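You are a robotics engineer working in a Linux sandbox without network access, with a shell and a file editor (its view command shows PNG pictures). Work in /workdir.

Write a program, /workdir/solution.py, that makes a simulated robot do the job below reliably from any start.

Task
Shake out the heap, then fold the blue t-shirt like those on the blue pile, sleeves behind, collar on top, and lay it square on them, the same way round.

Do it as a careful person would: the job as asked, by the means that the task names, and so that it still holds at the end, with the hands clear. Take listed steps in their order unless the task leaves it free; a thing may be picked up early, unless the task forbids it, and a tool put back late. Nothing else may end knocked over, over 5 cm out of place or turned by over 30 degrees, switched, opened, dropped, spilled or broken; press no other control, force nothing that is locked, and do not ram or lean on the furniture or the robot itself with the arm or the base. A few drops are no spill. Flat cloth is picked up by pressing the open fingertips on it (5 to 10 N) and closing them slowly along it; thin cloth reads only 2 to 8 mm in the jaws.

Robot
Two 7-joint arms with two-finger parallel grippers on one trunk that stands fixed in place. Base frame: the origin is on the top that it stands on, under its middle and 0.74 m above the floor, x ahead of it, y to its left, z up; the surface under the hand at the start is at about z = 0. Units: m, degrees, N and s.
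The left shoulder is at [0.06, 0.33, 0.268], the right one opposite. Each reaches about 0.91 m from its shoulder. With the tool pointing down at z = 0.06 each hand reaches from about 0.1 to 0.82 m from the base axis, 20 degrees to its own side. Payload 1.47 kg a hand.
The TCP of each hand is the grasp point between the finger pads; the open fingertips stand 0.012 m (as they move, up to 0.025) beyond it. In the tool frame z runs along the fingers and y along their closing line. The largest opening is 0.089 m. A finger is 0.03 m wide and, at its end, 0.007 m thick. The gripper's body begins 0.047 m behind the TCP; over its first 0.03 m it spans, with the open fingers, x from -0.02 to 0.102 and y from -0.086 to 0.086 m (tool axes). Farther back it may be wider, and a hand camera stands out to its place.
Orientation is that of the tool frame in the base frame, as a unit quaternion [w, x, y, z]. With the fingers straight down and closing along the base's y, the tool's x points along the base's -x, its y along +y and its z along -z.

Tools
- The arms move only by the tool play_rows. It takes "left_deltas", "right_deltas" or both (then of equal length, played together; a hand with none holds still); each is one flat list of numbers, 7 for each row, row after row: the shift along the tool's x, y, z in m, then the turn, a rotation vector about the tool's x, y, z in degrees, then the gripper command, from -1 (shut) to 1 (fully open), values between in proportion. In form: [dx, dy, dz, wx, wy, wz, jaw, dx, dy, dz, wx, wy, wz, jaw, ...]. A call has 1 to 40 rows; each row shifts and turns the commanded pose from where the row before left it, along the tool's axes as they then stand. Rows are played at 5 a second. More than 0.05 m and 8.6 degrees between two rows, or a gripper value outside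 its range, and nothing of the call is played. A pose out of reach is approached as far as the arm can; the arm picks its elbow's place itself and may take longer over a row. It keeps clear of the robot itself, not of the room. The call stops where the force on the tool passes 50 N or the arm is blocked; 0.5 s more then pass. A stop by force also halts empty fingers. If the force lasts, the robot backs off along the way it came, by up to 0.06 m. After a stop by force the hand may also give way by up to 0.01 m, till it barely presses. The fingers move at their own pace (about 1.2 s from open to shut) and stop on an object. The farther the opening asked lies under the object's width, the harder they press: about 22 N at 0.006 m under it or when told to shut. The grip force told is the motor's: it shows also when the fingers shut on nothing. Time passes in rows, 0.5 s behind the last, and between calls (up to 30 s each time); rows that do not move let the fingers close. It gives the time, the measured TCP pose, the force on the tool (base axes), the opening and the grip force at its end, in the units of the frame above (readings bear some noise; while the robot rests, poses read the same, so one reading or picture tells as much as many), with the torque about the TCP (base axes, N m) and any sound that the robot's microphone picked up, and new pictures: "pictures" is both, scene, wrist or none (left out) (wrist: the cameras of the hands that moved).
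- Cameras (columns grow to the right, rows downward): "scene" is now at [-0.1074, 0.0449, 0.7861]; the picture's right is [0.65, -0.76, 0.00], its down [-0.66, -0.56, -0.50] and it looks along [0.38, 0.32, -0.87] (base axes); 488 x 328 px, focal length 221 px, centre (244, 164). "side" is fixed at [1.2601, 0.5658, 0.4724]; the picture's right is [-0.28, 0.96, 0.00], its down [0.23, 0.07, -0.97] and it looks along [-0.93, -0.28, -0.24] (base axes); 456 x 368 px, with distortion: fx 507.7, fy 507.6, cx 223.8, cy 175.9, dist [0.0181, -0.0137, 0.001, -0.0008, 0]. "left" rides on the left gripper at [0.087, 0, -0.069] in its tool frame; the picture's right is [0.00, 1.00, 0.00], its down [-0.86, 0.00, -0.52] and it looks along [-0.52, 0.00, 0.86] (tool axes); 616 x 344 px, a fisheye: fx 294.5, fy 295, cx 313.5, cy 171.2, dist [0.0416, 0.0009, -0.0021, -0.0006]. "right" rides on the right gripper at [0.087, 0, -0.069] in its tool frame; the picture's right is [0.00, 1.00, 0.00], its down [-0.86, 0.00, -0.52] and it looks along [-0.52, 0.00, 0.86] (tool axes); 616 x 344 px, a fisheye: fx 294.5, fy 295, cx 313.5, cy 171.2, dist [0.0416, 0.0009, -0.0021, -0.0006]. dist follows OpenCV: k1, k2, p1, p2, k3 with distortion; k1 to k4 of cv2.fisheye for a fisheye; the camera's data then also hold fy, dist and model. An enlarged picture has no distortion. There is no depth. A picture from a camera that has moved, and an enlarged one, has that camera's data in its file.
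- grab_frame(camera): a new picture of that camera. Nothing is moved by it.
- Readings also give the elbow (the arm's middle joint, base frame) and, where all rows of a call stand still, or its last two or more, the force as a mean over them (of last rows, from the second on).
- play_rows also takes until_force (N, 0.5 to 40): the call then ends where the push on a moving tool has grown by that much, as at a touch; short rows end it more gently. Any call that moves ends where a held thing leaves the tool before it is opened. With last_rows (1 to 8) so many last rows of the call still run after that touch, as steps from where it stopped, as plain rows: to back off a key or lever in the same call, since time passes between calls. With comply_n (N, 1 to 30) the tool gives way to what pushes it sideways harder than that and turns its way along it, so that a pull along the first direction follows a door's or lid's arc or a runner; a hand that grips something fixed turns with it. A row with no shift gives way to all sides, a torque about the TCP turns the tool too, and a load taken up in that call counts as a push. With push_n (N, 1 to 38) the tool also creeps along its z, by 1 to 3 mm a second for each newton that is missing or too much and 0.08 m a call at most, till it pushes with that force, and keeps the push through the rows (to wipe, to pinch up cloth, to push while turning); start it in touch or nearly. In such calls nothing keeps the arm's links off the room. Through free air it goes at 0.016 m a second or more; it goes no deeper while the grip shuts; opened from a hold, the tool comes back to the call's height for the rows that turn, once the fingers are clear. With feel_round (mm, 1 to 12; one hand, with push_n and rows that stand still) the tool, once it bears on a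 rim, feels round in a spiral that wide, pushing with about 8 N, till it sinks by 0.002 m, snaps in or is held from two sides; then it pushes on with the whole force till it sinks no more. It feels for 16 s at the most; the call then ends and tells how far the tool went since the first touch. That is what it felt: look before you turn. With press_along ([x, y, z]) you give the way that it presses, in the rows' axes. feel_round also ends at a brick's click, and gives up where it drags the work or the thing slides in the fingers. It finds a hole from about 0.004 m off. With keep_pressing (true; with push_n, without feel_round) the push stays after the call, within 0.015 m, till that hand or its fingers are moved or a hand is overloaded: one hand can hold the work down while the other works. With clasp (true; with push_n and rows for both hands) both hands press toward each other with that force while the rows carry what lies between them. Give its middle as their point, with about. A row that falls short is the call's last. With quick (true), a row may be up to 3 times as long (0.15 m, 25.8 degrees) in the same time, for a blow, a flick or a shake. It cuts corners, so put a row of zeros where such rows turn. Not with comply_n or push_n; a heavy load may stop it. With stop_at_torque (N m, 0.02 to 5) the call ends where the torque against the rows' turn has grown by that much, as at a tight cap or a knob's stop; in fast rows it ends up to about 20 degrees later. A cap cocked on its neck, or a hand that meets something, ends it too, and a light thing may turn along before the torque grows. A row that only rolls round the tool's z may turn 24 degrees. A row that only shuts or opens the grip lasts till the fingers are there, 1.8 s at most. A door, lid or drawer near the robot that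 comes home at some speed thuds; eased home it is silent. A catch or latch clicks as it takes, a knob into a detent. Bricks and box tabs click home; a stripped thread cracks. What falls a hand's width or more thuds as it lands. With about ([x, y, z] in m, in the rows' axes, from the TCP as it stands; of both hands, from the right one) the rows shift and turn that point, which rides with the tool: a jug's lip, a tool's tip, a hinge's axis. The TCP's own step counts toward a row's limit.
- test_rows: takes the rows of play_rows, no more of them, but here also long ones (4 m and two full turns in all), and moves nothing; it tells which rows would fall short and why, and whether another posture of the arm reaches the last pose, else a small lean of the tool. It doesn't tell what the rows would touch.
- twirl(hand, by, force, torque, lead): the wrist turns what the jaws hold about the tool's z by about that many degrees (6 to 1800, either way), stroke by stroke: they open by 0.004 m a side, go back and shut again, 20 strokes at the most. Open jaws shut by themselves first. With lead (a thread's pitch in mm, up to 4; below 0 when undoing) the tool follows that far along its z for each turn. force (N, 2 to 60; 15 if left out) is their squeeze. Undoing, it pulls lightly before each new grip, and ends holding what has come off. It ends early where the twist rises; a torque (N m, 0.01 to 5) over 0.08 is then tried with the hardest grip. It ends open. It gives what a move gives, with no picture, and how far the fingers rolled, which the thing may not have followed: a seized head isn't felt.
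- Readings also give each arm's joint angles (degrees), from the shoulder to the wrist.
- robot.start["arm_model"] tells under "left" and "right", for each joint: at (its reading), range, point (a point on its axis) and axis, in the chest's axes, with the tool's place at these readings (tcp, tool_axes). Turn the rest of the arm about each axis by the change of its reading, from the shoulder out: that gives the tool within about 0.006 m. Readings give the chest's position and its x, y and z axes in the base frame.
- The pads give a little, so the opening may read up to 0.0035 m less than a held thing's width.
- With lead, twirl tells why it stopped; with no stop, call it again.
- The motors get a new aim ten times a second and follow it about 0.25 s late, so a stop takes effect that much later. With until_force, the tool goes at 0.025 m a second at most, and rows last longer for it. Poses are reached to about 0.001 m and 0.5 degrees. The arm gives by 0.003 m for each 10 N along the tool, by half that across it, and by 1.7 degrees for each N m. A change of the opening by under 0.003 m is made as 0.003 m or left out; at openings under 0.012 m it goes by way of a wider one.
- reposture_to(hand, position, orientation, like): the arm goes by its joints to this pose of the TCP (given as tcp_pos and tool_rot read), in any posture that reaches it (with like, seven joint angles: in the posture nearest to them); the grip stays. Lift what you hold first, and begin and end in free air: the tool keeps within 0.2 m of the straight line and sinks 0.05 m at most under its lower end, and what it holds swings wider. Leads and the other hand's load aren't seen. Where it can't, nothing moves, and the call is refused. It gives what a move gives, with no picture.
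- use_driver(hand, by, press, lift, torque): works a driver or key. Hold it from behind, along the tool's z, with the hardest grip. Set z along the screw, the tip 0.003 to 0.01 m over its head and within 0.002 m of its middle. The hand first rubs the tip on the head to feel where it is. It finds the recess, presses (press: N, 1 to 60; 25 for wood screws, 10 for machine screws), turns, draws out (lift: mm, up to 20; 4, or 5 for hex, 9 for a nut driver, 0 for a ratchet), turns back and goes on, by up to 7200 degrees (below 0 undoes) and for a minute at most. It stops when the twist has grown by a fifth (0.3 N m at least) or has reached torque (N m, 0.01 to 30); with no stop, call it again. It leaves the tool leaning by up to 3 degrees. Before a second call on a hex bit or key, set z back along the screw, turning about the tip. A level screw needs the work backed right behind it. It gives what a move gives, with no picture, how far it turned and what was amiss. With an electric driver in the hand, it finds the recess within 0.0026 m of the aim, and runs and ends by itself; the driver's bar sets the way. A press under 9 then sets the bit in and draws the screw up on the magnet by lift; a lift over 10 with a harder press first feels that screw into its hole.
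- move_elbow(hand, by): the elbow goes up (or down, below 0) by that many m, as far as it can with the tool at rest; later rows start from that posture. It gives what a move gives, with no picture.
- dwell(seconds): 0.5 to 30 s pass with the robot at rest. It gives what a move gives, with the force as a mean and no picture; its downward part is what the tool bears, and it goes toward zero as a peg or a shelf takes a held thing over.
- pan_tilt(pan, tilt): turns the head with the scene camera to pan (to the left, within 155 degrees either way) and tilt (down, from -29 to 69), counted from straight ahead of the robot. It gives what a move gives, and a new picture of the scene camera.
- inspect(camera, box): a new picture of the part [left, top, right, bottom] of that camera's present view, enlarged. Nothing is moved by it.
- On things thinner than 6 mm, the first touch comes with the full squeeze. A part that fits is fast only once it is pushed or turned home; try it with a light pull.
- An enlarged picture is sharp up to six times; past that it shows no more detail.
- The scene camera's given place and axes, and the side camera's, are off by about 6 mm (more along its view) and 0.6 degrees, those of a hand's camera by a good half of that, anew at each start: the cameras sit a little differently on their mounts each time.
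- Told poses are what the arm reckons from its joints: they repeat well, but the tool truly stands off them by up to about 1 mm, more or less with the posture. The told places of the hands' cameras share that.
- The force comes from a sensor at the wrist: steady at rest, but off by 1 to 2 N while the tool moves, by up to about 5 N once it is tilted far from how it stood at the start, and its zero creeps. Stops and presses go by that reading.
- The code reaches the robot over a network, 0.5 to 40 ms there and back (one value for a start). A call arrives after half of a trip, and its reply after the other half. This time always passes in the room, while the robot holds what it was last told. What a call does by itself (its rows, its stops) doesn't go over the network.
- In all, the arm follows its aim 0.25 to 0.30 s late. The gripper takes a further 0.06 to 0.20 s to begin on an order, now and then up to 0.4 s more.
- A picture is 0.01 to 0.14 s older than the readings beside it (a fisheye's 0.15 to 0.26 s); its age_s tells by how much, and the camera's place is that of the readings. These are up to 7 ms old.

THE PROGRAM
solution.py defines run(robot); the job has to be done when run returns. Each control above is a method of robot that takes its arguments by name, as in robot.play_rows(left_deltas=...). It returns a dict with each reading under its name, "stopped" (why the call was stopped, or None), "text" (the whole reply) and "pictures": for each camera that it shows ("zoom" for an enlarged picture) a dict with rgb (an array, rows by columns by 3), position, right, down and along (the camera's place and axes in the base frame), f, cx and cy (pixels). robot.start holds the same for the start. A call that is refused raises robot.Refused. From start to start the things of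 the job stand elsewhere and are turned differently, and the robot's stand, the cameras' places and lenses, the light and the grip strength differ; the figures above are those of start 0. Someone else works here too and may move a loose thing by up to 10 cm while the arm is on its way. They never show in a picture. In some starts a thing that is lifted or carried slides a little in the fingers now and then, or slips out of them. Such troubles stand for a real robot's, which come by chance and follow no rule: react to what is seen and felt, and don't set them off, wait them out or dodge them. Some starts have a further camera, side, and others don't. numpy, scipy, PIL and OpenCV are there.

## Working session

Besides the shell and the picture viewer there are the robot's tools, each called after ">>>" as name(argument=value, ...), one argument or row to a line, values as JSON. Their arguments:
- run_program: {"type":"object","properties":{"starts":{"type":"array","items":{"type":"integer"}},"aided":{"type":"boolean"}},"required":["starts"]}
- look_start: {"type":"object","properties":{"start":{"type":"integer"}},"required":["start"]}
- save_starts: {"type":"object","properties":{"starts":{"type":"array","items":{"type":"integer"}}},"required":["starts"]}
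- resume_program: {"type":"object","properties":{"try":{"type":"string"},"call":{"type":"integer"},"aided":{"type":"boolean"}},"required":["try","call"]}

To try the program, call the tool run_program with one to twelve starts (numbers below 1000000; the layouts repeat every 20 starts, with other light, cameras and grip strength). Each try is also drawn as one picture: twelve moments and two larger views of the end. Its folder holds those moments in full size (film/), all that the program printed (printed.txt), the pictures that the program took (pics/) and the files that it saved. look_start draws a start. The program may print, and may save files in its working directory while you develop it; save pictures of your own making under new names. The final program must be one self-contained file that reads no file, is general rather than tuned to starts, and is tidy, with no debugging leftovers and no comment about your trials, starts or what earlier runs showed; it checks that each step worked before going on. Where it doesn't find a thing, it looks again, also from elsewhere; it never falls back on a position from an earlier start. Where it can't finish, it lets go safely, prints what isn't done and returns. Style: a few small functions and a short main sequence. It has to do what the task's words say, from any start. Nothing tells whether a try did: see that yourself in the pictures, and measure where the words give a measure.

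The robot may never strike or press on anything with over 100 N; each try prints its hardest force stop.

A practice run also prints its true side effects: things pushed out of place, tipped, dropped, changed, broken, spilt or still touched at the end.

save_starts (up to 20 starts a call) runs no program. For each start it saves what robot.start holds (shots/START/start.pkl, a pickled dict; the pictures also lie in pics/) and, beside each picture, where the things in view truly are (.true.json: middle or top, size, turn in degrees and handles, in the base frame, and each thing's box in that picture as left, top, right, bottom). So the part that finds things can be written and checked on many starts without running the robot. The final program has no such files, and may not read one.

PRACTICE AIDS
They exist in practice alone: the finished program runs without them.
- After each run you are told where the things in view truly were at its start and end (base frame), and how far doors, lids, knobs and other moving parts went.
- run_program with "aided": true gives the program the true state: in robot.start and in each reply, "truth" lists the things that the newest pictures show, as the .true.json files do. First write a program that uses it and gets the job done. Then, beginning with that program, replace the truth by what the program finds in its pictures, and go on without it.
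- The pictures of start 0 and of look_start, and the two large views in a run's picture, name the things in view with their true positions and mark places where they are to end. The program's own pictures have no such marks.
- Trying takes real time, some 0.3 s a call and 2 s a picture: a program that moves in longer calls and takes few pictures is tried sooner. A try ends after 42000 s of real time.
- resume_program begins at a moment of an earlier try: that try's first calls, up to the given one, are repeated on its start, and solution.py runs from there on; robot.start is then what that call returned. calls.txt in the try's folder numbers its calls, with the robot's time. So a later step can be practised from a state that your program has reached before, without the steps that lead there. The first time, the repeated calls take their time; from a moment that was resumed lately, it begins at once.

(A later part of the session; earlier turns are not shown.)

```bash
cd /workdir; cat src/b_see.py
```

```text
# ---------------------------------------------------------------- seeing

TABLE = np.stack(np.mgrid[0:0.68:0.002, -0.5:0.8:0.002], -1)  # x and y of a level grid
WALL = np.stack(np.mgrid[-0.5:0.5:0.004, 0:0.8:0.004], -1)  # y and z of an upright grid

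# A stack's outline with its middle, turn and size; the middle of its print and the way that it reads.
Stack = namedtuple("Stack", "points centre yaw length width logo way")


def corrected(picture, error):
    turn = Rotation.from_rotvec(error[3:])
    return dict(picture, position=picture["position"] + error[:3],
                **{axis: turn.apply(np.array(picture[axis])) for axis in ("right", "down", "along")})


def project(picture, points):
    rays = np.asarray(points, float) - picture["position"]
    x, y, z = (rays @ picture[axis] for axis in ("right", "down", "along"))
    if picture.get("model") == "fisheye":
        radius = np.hypot(x, y) + 1e-9
        angle = np.arctan2(radius, z)
        scale = angle * np.polyval([*picture["dist"][::-1], 1], angle ** 2) / radius
    else:
        scale = 1 / np.maximum(z, 1e-6)
    return np.stack([picture["cx"] + picture["f"] * x * scale,
                     picture["cy"] + picture.get("fy", picture["f"]) * y * scale], -1)


def sample(picture, points):
    """The picture's colours at a grid of points."""
    pixels = project(picture, points).astype(np.float32) - 0.5
    return cv2.remap(np.ascontiguousarray(picture["rgb"]), pixels[..., 0], pixels[..., 1], cv2.INTER_LINEAR)


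def box_round(picture, points):
    pixels = project(picture, points)
    return [int(value) for value in (*np.maximum(pixels.min(0), 0), *np.minimum(pixels.max(0), picture["rgb"].shape[1::-1]))]


def largest(mask, within=True):
    """The piece of the mask that has most of itself within the given part."""
    labels, count = ndimage.label(mask)
    return labels == 1 + np.argmax(np.bincount(labels[mask & within], minlength=count + 2)[1:])




def is_blue(colours):
    red, _, blue = np.moveaxis(cv2.GaussianBlur(colours, (0, 0), 0.8).astype(float), -1, 0)
    return (blue - red) / (blue + red + 12) > 0.24


def is_lime(colours):
    red, green, blue = np.moveaxis(colours.astype(float), -1, 0)
    return (green > 0.95 * blue) & (green > 1.15 * red)


def cloth(blue, within=True):
    """One piece of blue cloth, with its print filled in."""
    return ndimage.binary_fill_holes(largest(ndimage.binary_opening(blue), within))


def axes(yaw):
    return np.array([heading(yaw), heading(yaw + 90)]).T


def edge(points, through, toward):
    """Where the cloth ends on the line through a point, in the direction given."""
    ahead, across = ((points - through) @ axes(toward)).T
    on_line = abs(across) < 0.008
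    confirm(on_line.any(), "the shirt does not lie as it should")
    return through + ahead[on_line].max() * heading(toward)


def farthest(points, direction):
    return points[np.argmax(points @ direction)]


def lying(rig, height=0.004):
    """The points of the table, beside the pile, that the shirt covers."""
    blue = is_blue(sample(rig.picture(box=rig.table_box), np.insert(TABLE, 2, height, axis=-1)))
    return TABLE[cloth(blue & (TABLE[..., 1] < rig.pile.points[:, 1].min() - 0.012))]


def hanging(rig, hands):
    """The y and z of the points of the shirt that hangs from these hands, and whether its print shows."""
    picture, grip = rig.picture(), np.mean([rig.tip(hand) for hand in hands], axis=0)
    wall = np.insert(WALL, 0, grip[0], axis=-1)
    rays = wall - picture["position"]
    behind = wall - rays * (wall[..., 2:] - 0.03) / np.minimum(rays[..., 2:], -1e-6)
    on_pile = (behind[..., :2] > rig.pile.points.min(0) - 0.03).all(-1) & (behind[..., 0] < rig.table_edge)
    colours = sample(picture, wall)
    shirt = cloth(is_blue(colours) & ~on_pile, np.linalg.norm(WALL - grip[1:] + [0, 0.2], axis=-1) < 0.15)
    confirm(shirt.sum() > 100, "no shirt is seen under the hands")
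    return WALL[shirt], (ndimage.binary_erosion(shirt, iterations=2) & is_lime(colours)).sum() > 15


def stack_in(picture, height):
    """The large blue rectangle on the left of the table, if the picture shows one with a print."""
    colours = sample(picture, np.insert(TABLE, 2, height, axis=-1))
    blue = is_blue(colours)
    filled = ndimage.binary_fill_holes(blue)
    core = largest(ndimage.distance_transform_edt(filled) > 40, TABLE[..., 1] > 0.35)
    whole = largest(filled & (ndimage.distance_transform_edt(~core) < 70), core)
    lime, white = whole & is_lime(colours), whole & ~blue & (colours[..., 0] > 0.9 * colours[..., 1])
    if min(core.sum(), lime.sum(), white.sum()) < 50:
        return None
    points = TABLE[whole]
    rows = points.mean(0) + np.linspace([-0.1, 0], [0.1, 0], 11)
    middles = np.array([(edge(points, row, 90) + edge(points, row, -90)) / 2 for row in rows])
    yaw = bearing([1, np.polyfit(*middles.T, 1)[0]])
    low, high = np.percentile(points @ axes(yaw), [0, 100], axis=0)
    return Stack(points, axes(yaw) @ (low + high) / 2, yaw, *(high - low),
                 TABLE[lime | white].mean(0), bearing(TABLE[white].mean(0) - TABLE[lime].mean(0)))


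def view_stack(rig, height):
    """Look down on the blue pile with the left hand, from other places if it isn't seen."""
    for x, y in (0.37, 0.52), (0.44, 0.42), (0.34, 0.62):
        rig.move(*bowed(rig, {"left": pose("left", [x, y, 0.40], 0, (22, 0), OPENING)}), pause(1))
        stack = stack_in(rig.picture("left"), height)
        if stack:
            return stack
    raise Miss("the blue pile with a print on top is not seen")


def seen_tip(rig, picture, hand):
    """Where the picture shows the end of the shut fingers, which lie across the view."""
    tip, along = rig.tip(hand), rig.rot(hand).apply([0, 0, 1])
    across = np.cross(along, tip - picture["position"])
    ahead, aside = np.mgrid[-0.04:0.045:0.0005, -0.05:0.05:0.0005]
    grid = tip + ahead[..., None] * along + aside[..., None] * across / np.linalg.norm(across)
    colours = sample(picture, grid)
    grey = colours.mean(-1)
    finger = largest(ndimage.binary_opening((grey < 0.65 * np.percentile(grey, 75)) & ~is_blue(colours), iterations=3))
    confirm(finger.any(), "the fingers are not seen")
    return grid[finger & (ahead > np.percentile(ahead[finger], 99.7) - 0.008)].mean(0) + 0.004 * along


def calibrate(rig, view):
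    """Find how the head camera truly sits by showing it both hands' fingertips."""
    goals = {}
    for hand in HANDS:
        tip = np.array([0.44, 0.14 * SIDE[hand], 0.22])
        yaw = bearing(tip - view["position"]) - 90 * SIDE[hand]
        goals[hand] = Pose(tip, tool(yaw, 90 * heading(yaw)), 0.0)
    rig.move(goals, pause(1))
    rig.camera_error = np.zeros(6)
    picture = rig.picture(box=box_round(view, [[x, y, 0.22] for x in (0.38, 0.5) for y in (-0.2, 0.2)]))
    tips = [rig.tip(hand) for hand in HANDS]
    seen = project(picture, [seen_tip(rig, picture, hand) for hand in HANDS])

    def misfit(error):
        angles = (project(corrected(picture, error), tips) - seen) / picture["f"]
        return np.append(angles / 0.001, error / np.repeat([0.006, 0.01], 3))
    rig.camera_error = least_squares(misfit, np.zeros(6), x_scale=0.01).x


def far_edge(picture):
    """The x at which the table's warm colour gives way to the floor's."""
    xs, ys = np.mgrid[0.45:0.67:0.001, -0.3:0.3:0.01]
    colours = sample(picture, np.stack([xs, ys, 0 * xs], -1)).astype(float)
    warmth = ndimage.gaussian_filter1d(np.median(colours[..., 0] - colours[..., 2], axis=1), 3, order=1)
    return xs[np.argmin(warmth), 0]


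def get_ready(rig):
    for hand in HANDS:
        rest_posture(rig, hand)
    view = rig.call("pan_tilt", pan=0, tilt=50)["pictures"]["scene"]
    rig.table_box = box_round(view, [[x, y, 0] for x in (0.12, 0.68) for y in (-0.44, 0.44)])
    calibrate(rig, view)
    rig.move({hand: parked(hand)._replace(width=OPENING) for hand in HANDS}, step=0.1)
    rig.table_edge = far_edge(rig.picture(box=rig.table_box))
    rig.pile = view_stack(rig, PILE_HEIGHT)
    park(rig, ["left"])
```

```bash
cd /workdir; cat src/c_unfold.py src/y_var.py src/z_dbg.py
```

```text
# ---------------------------------------------------------------- shaking out

# How the shirt hangs between both hands: "sleeves", "diagonal", "side" or None; y and z of its
# lowest point and of its two lower corners; whether the print faces the robot.
Hold = namedtuple("Hold", "kind span depth lowest corners printed")


def tip_grip(hand, points, toward):
    """A grip just inside the tip of the cloth that points that way."""
    tip = farthest(points, heading(toward))
    inward = bearing(points[np.linalg.norm(points - tip, axis=1) < 0.05].mean(0) - tip)
    easy = bearing(tip - SHOULDER[hand][:2]) - 10 * SIDE[hand]
    return {hand: pose(hand, [*(tip + 0.018 * heading(inward)), 0], easy + (inward - easy + 90) % 180 - 90, width=0.055)}


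def take_tip(rig, hand, toward):
    def find(attempt):
        points = lying(rig)
        confirm(len(points) > 200, "no tip of the shirt lies on the table")
        return tip_grip(hand, points, toward)
    take(rig, find)


def take_any(rig):
    """Get the shirt into one hand, from the table or else from the pile, and tell which hand."""
    def find(attempt):
        points = lying(rig)
        if len(points) < 200:
            spot = rig.pile.centre + 0.06 * attempt * heading(rig.pile.yaw)
            return {"left": pose("left", [*spot, PILE_HEIGHT + 0.01], 0, width=0.06)}
        toward = (205, 250, 160)[attempt]
        return tip_grip("right" if farthest(points, heading(toward))[1] > -0.05 else "left", points, toward)

    for hand in HANDS:
        if rig.holds(hand):
            return hand
    rig.move(jaws(HANDS, 0.06), step=0.04)
    if any(np.linalg.norm(rig.tip(hand) - parked(hand).tip) > 0.02 for hand in HANDS):
        let_go(rig, HANDS, 0.06)
        for hand in HANDS:
            rest_posture(rig, hand)
    return next(iter(take(rig, find)))


def dangle(rig, hand):
    """Shake the shirt in this hand alone and tell how long it then hangs."""
    other = OTHER[hand]
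    if rig.asked[other] == 0:
        rig.move(jaws([other], 0.06), step=0.04)
    rise = {each: shifted(rig, [each], [0, 0, 0.1])[each] for each in HANDS if rig.tip(each)[2] < 0.15}
    carry(rig, [hand], rise, {hand: aloft(hand, 0.375, 0, max(0.42, rig.tip(hand)[2])), other: parked(other)},
          {hand: aloft(hand, 0.39, -0.1 * SIDE[hand], 0.835)})
    shake(rig, [hand], 2)
    return rig.tip(hand)[2] - hanging(rig, [hand])[0][:, 1].min()


def pass_to_lowest(rig, hand, length):
    """Trail the lowest tip on to the table and take it with the other hand."""
    side, end = SIDE[hand], max(0.07, length - 0.35)
    carry(rig, [hand], {hand: aloft(hand, 0.38, -0.17 * side, length + 0.02)},
          {hand: aloft(hand, 0.39, 0.05 * side, (length + 2 * end) / 3)}, {hand: aloft(hand, 0.40, 0.28 * side, end)}, step=0.065)
    take_tip(rig, OTHER[hand], -90 * side)


def kind_of_hold(span, depth, lowest, corners):
    hem = corners["left"] - corners["right"]
    if 0.5 < span < 0.66 and 0.36 < depth < 0.54 and hem[0] > 0.37 and abs(hem[1]) < 0.08:
        return "sleeves"
    if span > 0.62 and 0.345 < depth < 0.48 and abs(lowest[0]) > 0.06:
        return "diagonal"
    return "side" if 0.35 < span < 0.52 and depth > 0.56 else None


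def spread(rig, guess):
    """Draw the shirt taut between the hands, shake it, and see how it hangs."""
    low = [hand for hand in HANDS if rig.tip(hand)[2] < 0.1]
    carry(rig, HANDS, shifted(rig, low, [0, 0, 0.1]), abreast(0.42, guess - 0.10, 0.71))
    carry(rig, HANDS, abreast(0.42, guess + 0.14, 0.71), step=0.005, until_force=3)
    carry(rig, HANDS, abreast(0.42, 0.93 * rig.span(), 0.71))
    shake(rig, HANDS, 1)
    points, printed = hanging(rig, HANDS)
    lowest = farthest(points, [0, -1])
    corners = {hand: farthest(points, [0.6 * SIDE[hand], -1]) for hand in HANDS}
    depth = 0.71 - lowest[1]
    return Hold(kind_of_hold(rig.span(), depth, lowest, corners), rig.span(), depth, lowest, corners, printed)


def swap_to_lowest(rig, hand, hold):
    """Trail the lowest tip on to the table and change this hand's grip to it."""
    end = max(0.08, hold.depth - 0.34)
    carry(rig, HANDS, abreast(0.31, hold.span, hold.depth + 0.03), abreast(0.43, hold.span, (hold.depth + end) * 0.45),
          abreast(0.56, hold.span, end), {hand: aloft(hand, 0.53, 0.26 * SIDE[hand], 0.05)}, step=0.06)
    rig.move(jaws([hand], 0.06), step=0.04)
    rig.move(shifted(rig, [hand], [0, 0, 0.1]), {hand: parked(hand)})
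    take_tip(rig, hand, 180 - 15 * np.sign(hold.lowest[0]))


def work_to_sleeves(rig, guess):
    """Change grips until the shirt hangs by its sleeves with its back to the robot.

    Held by a hem corner and a sleeve, it hangs with the other sleeve lowest. If the print shows, the hand at the hem
    takes that sleeve; if not, the hand at the sleeve does, which turns the shirt round.
    """
    hem_hand, turned = None, False
    for _ in range(4):
        hold = spread(rig, guess)
        if hold.kind == "sleeves":
            return hold if turned or hold.printed else None
        if hold.kind == "diagonal":
            hem_hand = "left" if hold.lowest[0] > 0 else "right"
        if hold.kind is None or hem_hand is None:
            return None
        turned = hold.printed or hold.kind == "side"
        swap_to_lowest(rig, hem_hand if turned else OTHER[hem_hand], hold)
        guess = 0.6 if turned else 0.44
    return None


def shake_out(rig):
    """Shake the shirt and pass it from tip to tip until it hangs open by its sleeves."""
    hand = take_any(rig)
    for _ in range(10):
        length = dangle(rig, hand)
        pass_to_lowest(rig, hand, length)
        hand = OTHER[hand]
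        hold = length > 0.62 and work_to_sleeves(rig, length)
        if hold:
            return hold
    raise Miss("the shirt does not hang open")

TRACE = "dangle spread take_packet lay_body waist_grip ends_of check get_ready pinch halve fold_sides far_edge"
CAP = 170
class Done(Exception): pass
_dangle, _smooth, _check, _confirm, _get_ready = dangle, smooth, check, confirm, get_ready
def get_ready(rig):
    v = int(rig.robot.start["left_tcp_pos"][0] * 1e4 + 0.5) % 2
    INSET["right"] = (0.035, 0.022)[v]; log("VARIANT", v); _get_ready(rig); log("PILE", *rig.pile[1:], rig.camera_error)
def dangle(rig, hand):
    if rig.now["time"] > CAP: raise Done
    return _dangle(rig, hand)
def confirm(fact, otherwise):
    if not fact: log("MISS", sys._getframe(1).f_code.co_name, sys._getframe(2).f_code.co_name, otherwise, _S["rig"].now["time"], _S["rig"].width("left"), _S["rig"].width("right"))
    _confirm(fact, otherwise)
def extra(rig):
    rig.move(*bowed(rig, {"left": pose("left", [0.37, 0.52, 0.36], 0, (22, 0), OPENING), "right": pose("right", [0.45, 0.27, 0.05], 90, (0, 72), OPENING)}), pause(1)); rig.picture("left"); rig.picture("right")
def smooth(rig):
    extra(rig); rig.move({'right': pose('right', [0.45, 0.2, 0.05], 90, (0, 72))}); _smooth(rig)
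def check(rig):
    try: _check(rig)
    except Miss: pass
    rig.move({'right': pose('right', [0.45, 0.27, 0.05], 90, (0, 72))}, pause(1)); rig.picture("right")
    log("END", str(_S["truth"].get("blue t-shirt"))[40:200])

import sys, time, pickle
_LOG = open("log.txt", "w"); _T0 = time.time(); _S = dict(k=0, truth={}, rig=None)
def _f(v):
    if isinstance(v, (float, np.floating)): return f"{v:.3f}"
    if isinstance(v, np.ndarray): return str(np.round(v.astype(float), 3).tolist()).replace(" ", "") if v.size <= 6 else None
    if isinstance(v, (bool, int, str, np.integer, np.bool_)): return str(v)[:140]
    if isinstance(v, dict): parts = [_f(x) for x in v.values()]
    elif isinstance(v, (tuple, list)): parts = [_f(x) for x in v]
    else: return None
    return None if None in parts or not 0 < len(parts) < 9 else "(" + ",".join(parts) + ")"
def log(*a): print(*[_f(v) or "_" for v in a], file=_LOG, flush=True)
_call, _picture, _move = Rig.call, Rig.picture, Rig.move
def call(self, name, **k):
    _S["rig"] = self; reply = _call(self, name, **k)
    for t in reply.get("truth") or []:
        if t["name"] != "folded blue t-shirt" or t["centre"][2] > 0.02: _S["truth"][t["name"]] = t
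    return reply
def picture(self, camera="scene", box=None):
    pic = _picture(self, camera, box); _S["k"] += 1; f = sys._getframe(1); names = []
    while f and len(names) < 2:
        if not f.f_code.co_name.startswith(("<", "_")): names.append(f.f_code.co_name)
        f = f.f_back
    tag = names[1] if names[0] in ("lying", "hanging") else names[0]
    pickle.dump(dict(pic=pic, truth=_S["truth"], last={k: v for k, v in self.now.items() if k not in ("pictures", "text")}), open(f"s{_S['k']:03d}_{tag}.pkl", "wb"))
    t = _S["truth"].get("blue t-shirt")
    print(f"  snap {_S['k']} {tag} t={self.now['time']}", *(["neck", t["neck"], "top", t["top_z"]] if t else []), file=_LOG, flush=True)
    return pic
def move(self, *legs, **k):
    t0 = self.now["time"]; tr = self.track(legs, k.get("step", 0.08), k.get("turn", 18) if k.get("step", 0.08) > 0.045 else 8); who = sys._getframe(1).f_code.co_name
    try: _move(self, *legs, **k)
    except Miss as e:
        log("  STOP", who, str(e), *[x for h in tr for x in (h, self.tip(h), str(np.round(self.now[h + "_joint angles"]).astype(int).tolist()))]); raise
    n = len(next(iter(tr.values()))); dt = self.now["time"] - t0
    if "until_force" not in k and "push_n" not in k:
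        for h, t in tr.items():
            e = np.linalg.norm(t[-1].tip - self.tip(h))
            if e > 0.008: log("  short", who, h, e, t[-1].tip, str(np.round(self.now[h + "_joint angles"]).astype(int).tolist()))
    if dt > n * 0.2 + 2.0: log("  slow", who, n, "rows", dt)
    for h in tr:
        if abs(self.now[h + "_joint angles"][2]) > 100: log("  flipped", who, h, str(np.round(self.now[h + "_joint angles"]).astype(int).tolist()))
Rig.call, Rig.picture, Rig.move = call, picture, move
TRACE = globals().get("TRACE", "")
def _profile(frame, event, arg):
    if event == "return" and frame.f_globals is globals() and frame.f_code.co_name in TRACE.split():
        rig = _S["rig"]; items = [f"{k}={_f(v)}" for k, v in frame.f_locals.items() if _f(v)]
        print(f"{frame.f_code.co_name} t={rig.now['time']} w={rig.width('left')},{rig.width('right')} ->{_f(arg)}", *items, file=_LOG, flush=True)
_run = run
def run(robot):
    sys.setprofile(_profile)
    try: _run(robot)
    except (Miss, Done) as e: log("ABORT", str(e), _S["rig"].now["time"])
    finally: sys.setprofile(None); log("wall", time.time() - _T0)
```

```bash
cd /workdir; cat src/d_fold.py
```

```text
# ---------------------------------------------------------------- folding

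def trail_body(rig, hold, start):
    """Set the hem down at x = start and lay the body toward the robot."""
    hem, middle = hold.corners["left"] - hold.corners["right"], (hold.corners["left"] + hold.corners["right"]) / 2
    drop = 0.71 - middle[1]

    def at(x, z, lean, part=1.0):
        half = np.interp(part, [0, 1], [0.24, hold.span / 2])
        return {hand: pose(hand, [max(x, 0.19), SIDE[hand] * half - part * 0.6 * middle[0], z - part * SIDE[hand] * 0.6 * hem[1]],
                           -45 * SIDE[hand], (lean, 0)) for hand in HANDS}
    carry(rig, HANDS, at(start - 0.1, drop + 0.06, 25), at(start, drop + 0.04, 30) | pause(3), pause(3))
    carry(rig, HANDS, at(start - 0.02, drop - 0.005, 25), at(start - 0.12, drop - 0.075, 10), at(start - 0.22, drop - 0.165, -5),
          at(start - 0.32, drop - 0.28, -20), at(start - 0.37, 0.09, -25, 0.5), at(0.19, 0.025, -25, 0), step=0.04)


def hem_corners(points):
    return {hand: farthest(points, [1, 0.6 * SIDE[hand]]) for hand in HANDS}


def lay_body(rig, hold):
    """Lay the body flat, face up, with its hem just short of the table's far edge."""
    start = rig.table_edge - 0.035
    for _ in range(4):
        trail_body(rig, hold, start)
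        corners = hem_corners(lying(rig))
        gaps = [rig.table_edge - corner[0] for corner in corners.values()]
        if 0.002 < min(gaps) and max(gaps) < 0.06 and corners["left"][1] - corners["right"][1] > 0.42:
            let_go(rig, HANDS, 0.06)
            return park(rig)
        start += np.clip(min(gaps) - 0.015, -0.025, 0.04)
    raise Miss("the hem does not lie flat on the table")


def waist_grip(points, hand, below):
    """A grip on the shirt's side at that distance from the hem."""
    side, corner = SIDE[hand], hem_corners(points)[hand]
    border = np.array([edge(points, corner - [back, 0], 90 * side) for back in np.arange(0.04, 0.23, 0.02)])
    way = bearing([1, np.polyfit(*border.T, 1)[0]])
    hem = edge(points, border.mean(0) - [0, 0.014 * side], way)
    return pose(hand, [*(hem - below * heading(way)), 0], way - 90 * side, width=0.04)


def halve(rig):
    """Lift the shirt by its sides so that it doubles, and lay it face down with the fold toward the robot."""
    def find(attempt):
        points = lying(rig)
        return {hand: waist_grip(points, hand, 0.84 * rig.pile.length) for hand in HANDS}

    def at(x, z, rows=1):
        return {hand: pose(hand, [x, SIDE[hand] * half - 0.01, z], -90 * SIDE[hand]) for hand in HANDS} | pause(rows)
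    take(rig, find)
    half = rig.span() / 2
    carry(rig, HANDS, shifted(rig, HANDS, [0, 0, 0.1]), at(0.42, 0.52), step=0.07)
    shake(rig, HANDS, 2)
    points, printed = hanging(rig, HANDS)
    confirm(printed, "the doubled shirt does not show its front")
    confirm(abs(0.52 - points[:, 1].min() - rig.pile.length - 0.02) < 0.06, "the doubled shirt hangs too long or too short")
    beyond = rig.table_edge + 0.045
    carry(rig, HANDS, at(beyond, 0.42, 5), at(beyond, 0.26, 3), at(0.45, 0.13, 5), at(0.30, 0.04, 4), at(0.24, 0.008, 3))
    let_go(rig, HANDS)
    park(rig)


def collar(points, middle):
    """The point between the collar's two tips, at the far end of the shirt near y = middle."""
    ys = middle + np.arange(-0.11, 0.111, 0.002)
    outline = np.array([points[abs(points[:, 1] - y) < 0.003, 0].max(initial=0) for y in ys])
    tips = np.minimum(outline[:-70], outline[70:])
    best = np.argmax(ndimage.gaussian_filter1d(tips, 1.5))
    return np.array([(outline[best] + outline[best + 70]) / 2, ys[best + 35]])


def ends_of(points):
    """The middle of the fold and the middle of the collar."""
    inside = edge(points, points.mean(0), 180) + [0.04, 0]
    fold = edge(points, (edge(points, inside, 90) + edge(points, inside, -90)) / 2, 180)
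    return fold, collar(points, fold[1])


def fold_side(rig, hand, fold, top):
    """Fold this hand's side of the shirt, with its sleeve, on to the back."""
    side, other = SIDE[hand], OTHER[hand]
    apart = {hand: 12, other: -10}

    def find(attempt):
        points = lying(rig)
        xs = {hand: edge(points, fold + [0, 0.19 * side], 180)[0] + 0.03, other: top[0] - 0.17}
        return {each: pose(each, [x, edge(points, np.array([x, 0]), 90 * side)[1] - 0.012 * side, 0], 0, (apart[each], 0), 0.04)
                for each, x in xs.items()}

    def over(each, angle):
        x, y, _ = grips[each].tip
        arm = np.interp(x, [fold[0], top[0]], [fold[1], top[1]]) + side * (rig.pile.width / 2 + 0.007) - y
        part = (1 - np.cos(angle)) / 2
        return pose(each, [x, y + 2 * arm * part, 0.024 * part + 0.6 * abs(arm) * np.sin(angle)], 0, (apart[each], 25 * side * part))
    grips = take(rig, find)
    carry(rig, HANDS, *[{each: over(each, angle) for each in HANDS} for angle in np.linspace(0, np.pi, 10)[1:]], step=0.04)
    let_go(rig, HANDS, 0.04)
    park(rig)


def fold_sides(rig):
    fold, top = ends_of(lying(rig))
    confirm(abs(top[0] - fold[0] - rig.pile.length - 0.01) < 0.035, "the doubled shirt is not as long as the pile")
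    for hand in "right", "left":
        fold_side(rig, hand, fold, top)


# ---------------------------------------------------------------- stacking

INSET = {"left": 0.035, "right": 0.035}


def take_packet(rig):
    """Take the folded shirt by its fold, through the flaps; tell its length and each hand's offset from its middle."""
    def find(attempt):
        points = lying(rig, 0.01)
        fold, top = ends_of(points)
        sides = {hand: edge(points, fold + [0.04, 0], 90 * SIDE[hand]) for hand in HANDS}
        confirm(abs(sides["left"][1] - sides["right"][1] - rig.pile.width) < 0.035, "the folded shirt is not as wide as the pile")
        packet.update(length=top[0] - fold[0], middle=fold[1])
        return {hand: pose(hand, [*(edge(points, side - [0, INSET[hand] * SIDE[hand]], 180) + [0.016, 0]), 0],
                           90 - 8 * SIDE[hand], (14, 0), 0.05) for hand, side in sides.items()}
    packet = {}
    take(rig, find)
    return packet["length"], {hand: rig.tip(hand)[1] - packet["middle"] for hand in HANDS}


def lay_on_pile(rig):
    """Turn the folded shirt face up on to the pile: the collar lands first, the fold is carried on over it."""
    pile = rig.pile = view_stack(rig, PILE_HEIGHT)
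    park(rig, ["left"])
    length, offsets = take_packet(rig)

    def at(centre, short, z, rows, back=0, aside=25):
        spots = {hand: centre + axes(pile.yaw) @ [length / 2 - 0.03 - short, offsets[hand] - 0.006 + 0.003 * SIDE[hand]] for hand in HANDS}
        leans = {"left": (-back, 0), "right": (0, aside)}
        return {hand: pose(hand, [*spots[hand], z], pile.yaw + 90, leans[hand]) for hand in HANDS} | pause(rows)
    carry(rig, HANDS, shifted(rig, HANDS, [0.02, 0, 0.08]), at(np.array([pile.centre[0], 0]), 0.09, length + 0.05, 7, aside=10), pause(2))
    carry(rig, HANDS, at(pile.centre, 0.13, length + 0.09, 10), at(pile.centre, 0.33, length + 0.075, 6), pause(1))
    carry(rig, HANDS, at(pile.centre, 0.34, length + 0.025, 2), at(pile.centre, 0.19, 0.27, 5, 0, 35),
          at(pile.centre, 0.06, 0.12, 5, 20, 40), at(pile.centre, 0, PILE_HEIGHT + 0.022, 4, 35, 40))
    let_go(rig, HANDS, 0.04)
    rig.move({"right": aloft("right", 0.45, 0, 0.3), "left": pose("left", [0.45, 0.55, 0.25], 45)})
    park(rig, ["right"])


def smooth(rig):
    """Stroke the fold flat with the shut fingers."""
    def at(ahead, aside, z):
        spot = rig.pile.centre + axes(rig.pile.yaw) @ [ahead, aside]
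        return {"left": pose("left", [*spot, PILE_HEIGHT + z], rig.pile.yaw + 90, (-20, 0), 0.0)}
    end = rig.pile.length / 2
    for aside in -0.1, 0, 0.1:
        rig.move(at(end - 0.1, aside, 0.08), at(end - 0.08, aside, 0.024) | pause(2), at(end + 0.01, aside, 0.02) | pause(5),
                 at(end, aside, 0.08))


def check(rig):
    """Make sure that the shirt lies on the pile, square, within its edges and reading the same way."""
    pile, now = rig.pile, view_stack(rig, PILE_HEIGHT + 0.012)
    park(rig, ["left"])
    beyond = abs((now.points - pile.centre) @ axes(pile.yaw)).max(0) - [pile.length / 2, pile.width / 2]
    confirm(beyond.max() < 0.03, "the shirt hangs over the pile's edge")
    confirm(np.linalg.norm(now.logo - pile.logo) < 0.05 and heading(now.way) @ heading(pile.way) > 0.9,
            "the shirt does not lie like those on the pile")


def fold_and_stack(rig):
    if rig.pile is None:
        get_ready(rig)
    lay_body(rig, shake_out(rig))
    halve(rig)
    fold_sides(rig)
    lay_on_pile(rig)
    smooth(rig)
    check(rig)


def give_up(rig):
    """Set down on the table whatever is held, and take the hands away."""
    holding = [hand for hand in HANDS if rig.holds(hand)]
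    if holding:
        rig.move(*[{hand: aloft(hand, 0.38, 0.1 * SIDE[hand], z) for hand in holding} for z in (0.6, 0.1)])
    let_go(rig, HANDS, 0.06)
    park(rig)


def run(robot):
    rig = Rig(robot)
    for _ in range(5):
        try:
            return fold_and_stack(rig)
        except Miss as miss:
            print(f"Not done yet: {miss}.")
    try:
        give_up(rig)
    except Miss as miss:
        print(f"The hands are not clear: {miss}.")
    print("The blue t-shirt does not lie neatly folded on the blue pile.")
```

```bash
cd /workdir; ls runs dev; cat dev/story.py; cat dev/t16.py
```

```text
dev:
e1.py
e10.py
e11.py
e2.py
e3.py
e4.py
e6.py
e7.py
e8.py
e9.py
fold.py
half.py
kin.py
lib0.py
lib1.py
mock.py
mont.py
orth.py
packet.py
sheet.py
story.py
summ.py
t10.py
t11.py
t12.py
t13.py
t14.py
t15.py
t16.py
t7.py
t8.py
t9.py
unf.py
vis.py
walls.py

runs:
002_start0
003_start0
004_start20
004_start21
004_start22
004_start23
004_start24
004_start25
004_start26
004_start27
004_start28
004_start29
004_start30
004_start31
005_start0
005_start1
005_start10
005_start11
005_start2
005_start3
005_start4
005_start5
005_start6
005_start7
005_start8
005_start9
007_start0
007_start1
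007_start10
007_start12
007_start2
007_start20
007_start21
007_start3
007_start30
007_start32
007_start5
007_start7
008_start0
009_start1
010_start0
011_start0
012_start1
013_start0
014_start0
015_start0
016_start0
017_start0
018_start0
018_start1
018_start12
018_start16
018_start19
018_start2
018_start21
018_start3
018_start30
018_start5
018_start7
018_start8
019_start40
019_start41
019_start42
019_start43
019_start44
019_start45
019_start46
019_start47
019_start48
019_start49
019_start50
019_start52
import sys,re
for d in sys.argv[1:]:
    out=[]
    for l in open(d+'/log.txt'):
        w=l.split(); t=re.search(r't=(\d+)',l); wd=re.search(r'w=([\d.]+),([\d.]+)',l)
        ws=wd and '%d/%d'%(float(wd[1])*1000+.5,float(wd[2])*1000+.5)
        if w[0]=='dangle' and 'other=' in l: out.append(f"D{w[4][5].upper()}{w[3][3:6]}")
        elif w[0]=='pinch': out.append(('p' if 'True' in w[3] else 'X')+ws)
        elif w[0]=='spread':
            g=lambda k:(re.search(k+r'=(\S+)',l) or [0,'?'])[1]; k=re.search(r'->\((\w+),([\d.]+)',l)
            out.append(f"[{k[1][:4]+k[2][1:4] if k else 'none'} d{g('depth')[1:4]} {'L' if g('printed')=='True' else '-'} @{t[1]}]")
        elif w[0]=='MISS': out.append(f'MISS({w[1]},{w[2]}:{" ".join(w[3:8])})')
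        elif w[0] in('STOP','short','flipped'): out.append(f'{w[0]}({" ".join(w[1:4])})')
        elif w[0] in('lay_body','halve','fold_sides','take_packet','check'): out.append(w[0].upper()+'@'+t[1])
        elif w[0] in ('wall','ABORT','END'): out.append(l.strip()[:30])
    print(d.split('_')[-1],' '.join(out))
import sys,pickle,os,glob,numpy as np,cv2
sys.path.insert(0,'/workdir/dev'); import mock
os.chdir('/tmp')
G={}; exec(open('/workdir/solution.py').read(),G); S=pickle.load(open('/workdir/shots/0/start.pkl','rb'))
L=lambda p:pickle.load(open(glob.glob('/workdir/runs/'+p+'*')[0],'rb'))['pic']
PILE=np.array(eval(sys.argv[1])) if len(sys.argv)>1 else None
seq=iter(['018_start0/s002','018_start0/s005','018_start0/s003','007_start0/s001',
 '007_start0/s002','007_start0/s003','007_start0/s004','007_start12/s006','007_start12/s007','007_start0/s006','007_start0/s007',
 'body','body','014_start0/s007','014_start0/s008','014_start0/s008','014_start0/s010','018_start0/s003','014_start0/s012','018_start0/s003']+['018_start0/s003']*50)
def pics(m):
    k=next(seq)
    if k=='body': return mock.synth([[(0.58,0.235),(0.58,-0.23),(0.2,-0.23),(0.17,-0.27),(0.17,0.27),(0.2,0.235)]],L('014_start0/s006'))
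    return L(k)
class M(mock.Mock):
    def pan_tilt(s,pan,tilt): return s.out(pictures={'scene':L('018_start0/s001')})
    def play_rows(s,**k):
        f=sys._getframe(1); names=[]
        while f: names.append(f.f_code.co_name); f=f.f_back
        import io,contextlib; b=io.StringIO()
        if 'until_force' in k: k={**k,'left_deltas':k['left_deltas'][:7*14],'right_deltas':k['right_deltas'][:7*14]}
        with contextlib.redirect_stdout(b): o=super().play_rows(**k)
        if b.getvalue(): print([n for n in names if n not in('call','move','carry','<module>','run','fold_and_stack','play_rows')][:2],b.getvalue().strip())
        return o
G['seen_tip']=lambda rig,p,h:rig.tip(h)
h0=G['hanging']; kinds=iter(['diagonal','side','sleeves']); G['kind_of_hold']=lambda *a:next(kinds)
def hanging(rig,hands):
    p,pr=h0(rig,hands); z=rig.tip(hands[0])[2]
    if z<0.6: return p+[0,0.06],True
    if len(hands)==2 and not hasattr(hanging,'k'): hanging.k=1; return p+[0,0.08],False
    return p,pr
G['hanging']=hanging
if PILE is not None:
    s0=G['stack_in']; G['stack_in']=lambda p,h:(lambda s:s._replace(centre=PILE[:2],yaw=PILE[2],points=s.points+PILE[:2]-s.centre))(s0(p,h))
c0=G['confirm']
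def confirm(f,o):
    if not f: print('   CONFIRM FAILED',o)
G['confirm']=confirm
m=M(S,pics); G['run'](m); print(m.t,m.n); print(''.join(l[:230].rstrip()+'\n' for l in open('log.txt') if not l.startswith(('  snap','pinch','  short spread'))))
```

View /workdir/start0/pics/000_scene.png

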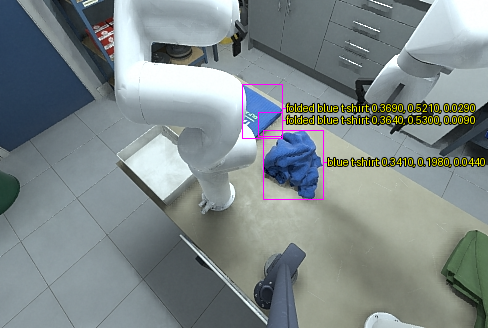

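```bash
cd /workdir; ls runs/014_start0 runs/019_start42 runs/019_start46 runs/019_start45 runs/010_start0; cat dev/sheet.py dev/orth.py dev/walls.py; python dev/story.py runs/019_*
```

```text
runs/010_start0:
calls.txt
film
film.png
log.txt
pics
printed.txt
s001_first.pkl
s002_hemlaid.pkl
s003_hem.pkl
s004_hemhold.pkl
s005_drawn.pkl
s006_before.pkl
solution.py

runs/014_start0:
calls.txt
film
film.png
log.txt
pics
printed.txt
s001_first.pkl
s002_pull.pkl
s003_pull.pkl
s004_pull.pkl
s005_bodylaid.pkl
s006_body.pkl
s007_doubled.pkl
s008_flat.pkl
s009_over.pkl
s010_one.pkl
s011_over.pkl
s012_packet.pkl
s013_hanging.pkl
s014_hanging.pkl
s015_placed.pkl
s016_end.pkl
s017_above.pkl
solution.py

runs/019_start42:
calls.txt
film
film.png
log.txt
pics
printed.txt
s001_calibrate.pkl
s002_get_ready.pkl
s003_view_stack.pkl
s004_find.pkl
s005_dangle.pkl
s006_find.pkl
s007_dangle.pkl
s008_find.pkl
s009_spread.pkl
s010_find.pkl
s011_spread.pkl
s012_lay_body.pkl
s013_lay_body.pkl
s014_find.pkl
s015_find.pkl
s016_find.pkl
s017_find.pkl
s018_find.pkl
s019_dangle.pkl
s020_find.pkl
s021_spread.pkl
s022_find.pkl
s023_spread.pkl
solution.py

runs/019_start45:
calls.txt
film
film.png
log.txt
pics
printed.txt
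s001_calibrate.pkl
s002_get_ready.pkl
s003_view_stack.pkl
s004_find.pkl
s005_dangle.pkl
s006_find.pkl
s007_dangle.pkl
s008_find.pkl
s009_spread.pkl
s010_dangle.pkl
s011_find.pkl
s012_spread.pkl
s013_find.pkl
s014_spread.pkl
s015_find.pkl
s016_spread.pkl
s017_dangle.pkl
s018_find.pkl
s019_spread.pkl
s020_find.pkl
s021_spread.pkl
s022_lay_body.pkl
s023_lay_body.pkl
s024_find.pkl
s025_find.pkl
s026_find.pkl
s027_find.pkl
s028_find.pkl
solution.py

runs/019_start46:
calls.txt
film
film.png
log.txt
pics
printed.txt
s001_calibrate.pkl
s002_get_ready.pkl
s003_view_stack.pkl
s004_find.pkl
s005_dangle.pkl
s006_find.pkl
s007_dangle.pkl
s008_find.pkl
s009_spread.pkl
s010_find.pkl
s011_spread.pkl
s012_lay_body.pkl
s013_lay_body.pkl
s014_lay_body.pkl
s015_find.pkl
s016_find.pkl
s017_find.pkl
s018_find.pkl
s019_find.pkl
solution.py
import sys,glob,pickle,cv2,os,re,numpy as np
sys.path.insert(0,'/workdir/dev'); from mont import mont; from vis import project
def draw(f,marks=True):
    d=pickle.load(open(f,'rb')); pic=d['pic']; im=pic['rgb'][:,:,::-1].copy()
    t=d['truth'].get('blue t-shirt')
    if t and marks:
        for P,c in zip(t['own_corners']+[t['neck']],[(0,0,255),(0,128,255),(0,255,0),(255,255,0),(255,0,255)]):
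            u=project(pic,np.array(P)); 
            if np.all(np.abs(u)<5000): cv2.circle(im,(int(u[0]),int(u[1])),4,c,1)
    cv2.putText(im,re.search(r'start(\d+)',f).group(1)+' '+os.path.basename(f)[1:-4],(3,16),0,0.6,(0,255,255),2)
    return im
if __name__=='__main__':
    cols,w=int(sys.argv[1]),int(sys.argv[2]); mont([draw(f) for f in sys.argv[3:]],'/workdir/v/m.png',cols,w)
import sys,pickle,cv2,re,os,numpy as np
sys.path.insert(0,'/workdir/dev'); from mont import mont; from vis import project
def orth(f,z=0.003,res=0.001,x=(0.0,0.7),y=(-0.45,0.72),marks=True):
    d=pickle.load(open(f,'rb')); pic=d['pic']
    GX,GY=np.meshgrid(np.arange(x[1],x[0],-res),np.arange(y[1],y[0],-res),indexing='ij')
    uv=project(pic,np.stack([GX,GY,np.full_like(GX,z)],-1)).astype(np.float32)-0.5
    im=cv2.remap(np.ascontiguousarray(pic['rgb'][:,:,::-1]),uv[...,0],uv[...,1],cv2.INTER_CUBIC)
    px=lambda X,Y:(int((y[1]-Y)/res),int((x[1]-X)/res))
    for X in np.arange(0,0.71,0.1):
        for Y in np.arange(-0.7,0.71,0.1):
            cv2.drawMarker(im,px(X,Y),(0,0,0) if abs(Y)>1e-6 else (0,0,255),cv2.MARKER_CROSS,7,1)
    t=d['truth'].get('blue t-shirt')
    if t and marks:
        for P,c in zip(t['own_corners']+[t['neck']],[(0,0,255),(0,128,255),(0,255,0),(255,255,0),(255,0,255)]): cv2.circle(im,px(*P[:2]),5,c,1)
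    cv2.putText(im,re.search(r'(\d+_start\d+)',f).group(1)+' '+os.path.basename(f)[1:-4],(3,20),0,0.7,(0,255,255),2)
    return im
if __name__=='__main__':
    cols,w=int(sys.argv[1]),int(sys.argv[2]); mont([orth(f) for f in sys.argv[3:]],'/workdir/v/m.png',cols,w)
import sys,pickle,cv2,re,os,numpy as np
sys.path.insert(0,'/workdir/dev'); from mont import mont; from vis import project
def wall(f,res=0.002):
    d=pickle.load(open(f,'rb')); pic=d['pic']; L=d['last']; P={h:np.array(L[h+'_tcp_pos']) for h in('left','right')}
    hi=max(P.values(),key=lambda p:p[2]); x=hi[0]+0.02
    Z,Y=np.meshgrid(np.arange(0.85,0.0,-res),np.arange(0.45,-0.45,-res),indexing='ij')
    uv=project(pic,np.stack([np.full_like(Y,x),Y,Z],-1)).astype(np.float32)-0.5
    im=cv2.remap(np.ascontiguousarray(pic['rgb'][:,:,::-1]),uv[...,0],uv[...,1],cv2.INTER_LINEAR)
    px=lambda y,z:(int((0.45-y)/res),int((0.85-z)/res))
    t=d['truth'].get('blue t-shirt')
    if t:
        for Q,c in zip(t['own_corners']+[t['neck']],[(0,0,255),(0,128,255),(0,255,0),(255,255,0),(255,0,255)]): cv2.circle(im,px(Q[1],Q[2]),6,c,2)
    cv2.putText(im,re.search(r'(\d+_start\d+)',f).group(1).replace('start','')+' '+os.path.basename(f)[2:-4]+' %.2f'%(P['left']-P['right'])[1],(3,420),0,0.8,(0,255,255),2)
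    return im
if __name__=='__main__':
    cols,w=int(sys.argv[1]),int(sys.argv[2]); mont([wall(f) for f in sys.argv[3:]],'/workdir/v/m.png',cols,w)
start40 p60/6 DR.75 p5/5 [diag.70 d.39 - @50] p5/3 [side.42 d.63 L @78] p5/3 [side.49 d.62 - @99] short(carry left 0.008) short(carry right 0.010) X0/3 X0/3 X0/3 DR.83 p5/3 short(carry left 0.009) [diag.69 d.47 - @165] p7/3 [side.38 d.63 L @188] short(carry left 0.012) short(carry right 0.010) p6/8 [none d.42 - @211] ABORT _ 211.900 wall 6381.660
start41 p60/5 DR.73 p5/5 [diag.69 d.40 - @50] p4/5 [side.41 d.63 L @74] p4/4 [side.48 d.63 - @97] short(carry left 0.008) p4/4 [diag.68 d.41 - @123] p4/5 DL.72 p4/6 [diag.68 d.40 - @175] p4/6 short(carry right 0.009) [side.38 d.62 - @202] short(carry left 0.010) short(carry right 0.011) p4/5 [none d.55 - @225] ABORT _ 225.000 wall 7200.237
start42 p60/10 DR.30 p4/9 DL.69 p4/7 [diag.62 d.34 L @67] p4/5 [slee.62 d.46 - @89] LAY_BODY@109 X0/3 X0/3 X0/4 HALVE@146 short(pinch left 0.092) X0/61 short(let_go left 0.109) p6/61 DL.78 p5/3 [diag.67 d.47 - @195] p5/4 [side.37 d.64 L @218] STOP(carry stopped in) ABORT _ 222.400 wall 6791.617
start43 p60/9 DR.36 p4/8 DL.83 p4/7 [diag.71 d.40 - @65] p4/5 [side.43 d.63 L @92] p5/4 [side.48 d.63 - @113] short(carry left 0.010) short(carry right 0.010) p4/4 [diag.62 d.43 L @140] p5/4 DR.83 p7/4 short(carry left 0.009) [none d.33 - @181] ABORT _ 181.100 wall 5988.252
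start44 p60/10 DR.33 p4/8 DL.76 p4/6 [diag.64 d.44 - @67] p4/2 [side.45 d.71 L @89] short(carry left 0.014) short(carry right 0.014) short(swap_to_lowest left 0.008) p6/2 [side.49 d.63 - @110] short(carry right 0.010) p3/2 [diag.68 d.46 - @135] p5/2 DR.81 p4/2 [diag.75 d.45 - @177] p5/2 [side.43 d.63 - @201] short(carry right 0.008) p5/7 [none d.53 - @224] ABORT _ 224.200 wall 6952.261
start45 p60/8 DR.36 p4/7 short(carry left 0.009) DL.79 p4/7 [none d.40 - @66] DR.74 p4/7 [diag.68 d.37 - @92] p4/6 [side.35 d.62 L @117] short(carry left 0.009) short(carry right 0.009) p4/2 [none d.68 L @139] DL.82 p4/2 [diag.74 d.44 L @169] p4/7 [slee.59 d.47 - @192] LAY_BODY@213 X0/0 X0/0 X0/0 HALVE@242 short(pinch left 0.090) X0/60 p7/60 ABORT _ 264.000 wall 7468.602
start46 p60/11 DR.31 p5/9 DL.77 p5/5 [diag.73 d.43 L @72] p5/8 [slee.58 d.44 - @94] LAY_BODY@121 X3/0 X0/0 X0/0 HALVE@155 short(pinch left 0.091) X0/60 short(let_go left 0.112) p8/60 ABORT _ 174.000 wall 5345.293
start47 p60/10 DR.48 p7/9 DL.63 p6/4 [none d.40 - @71] DR.74 p5/4 [none d.38 - @98] DL.76 p5/6 [none d.37 - @127] DR.61 p6/6 DL.67 p6/5 [none d.32 - @173] ABORT _ 173.900 wall 5779.877
start48 p60/10 DR.30 p4/9 DL.73 p3/5 [none d.35 - @71] DR.64 p7/4 [none d.33 - @97] DL.68 X7/0 X7/0 X7/0 DL.65 p7/5 [none d.33 - @165] DR.60 p4/5 ABORT _ 183.900 wall 5845.936
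start49 p60/10 DR.36 p4/8 short(carry left 0.008) DL.70 p4/8 [none d.38 - @70] DR.72 p4/7 [diag.63 d.34 - @95] p4/6 [side.37 d.61 L @118] p5/5 [side.48 d.63 - @139] short(carry left 0.011) short(carry right 0.010) p4/4 [diag.68 d.45 - @168] p3/5 ABORT _ 181.300 wall 6839.455
start50 p60/5 DR.75 p5/4 [diag.70 d.39 - @49] p5/4 short(carry right 0.009) [side.39 d.62 L @75] short(carry right 0.009) p5/4 [side.47 d.61 - @97] short(carry left 0.011) short(carry right 0.009) p3/4 [none d.43 - @128] DL.83 p3/7 [diag.74 d.41 - @158] X2/0 X2/0 X2/1 ABORT _ 205.300 wall 6342.716
start52 p60/5 DR.73 p4/4 [diag.69 d.39 - @51] p4/5 [side.41 d.63 L @75] p5/4 [side.48 d.65 - @96] short(carry left 0.011) short(carry right 0.011) p4/4 [diag.63 d.45 - @125] p2/6 DL.77 p2/5 [diag.69 d.41 - @168] X2/0 X2/0 X2/0 ABORT _ 214.700 wall 6525.410
```

```bash
cd /workdir; python dev/walls.py 8 250 runs/019_start4[0-3]/s0*spread.pkl runs/019_start4[7-9]/s0*spread.pkl; cp v/m.png v/a.png; python dev/orth.py 4 500 runs/014_start0/s00[2-68]*.pkl runs/014_start0/s01[02]*.pkl; cp v/m.png v/b.png
```

```text
(no output)
```

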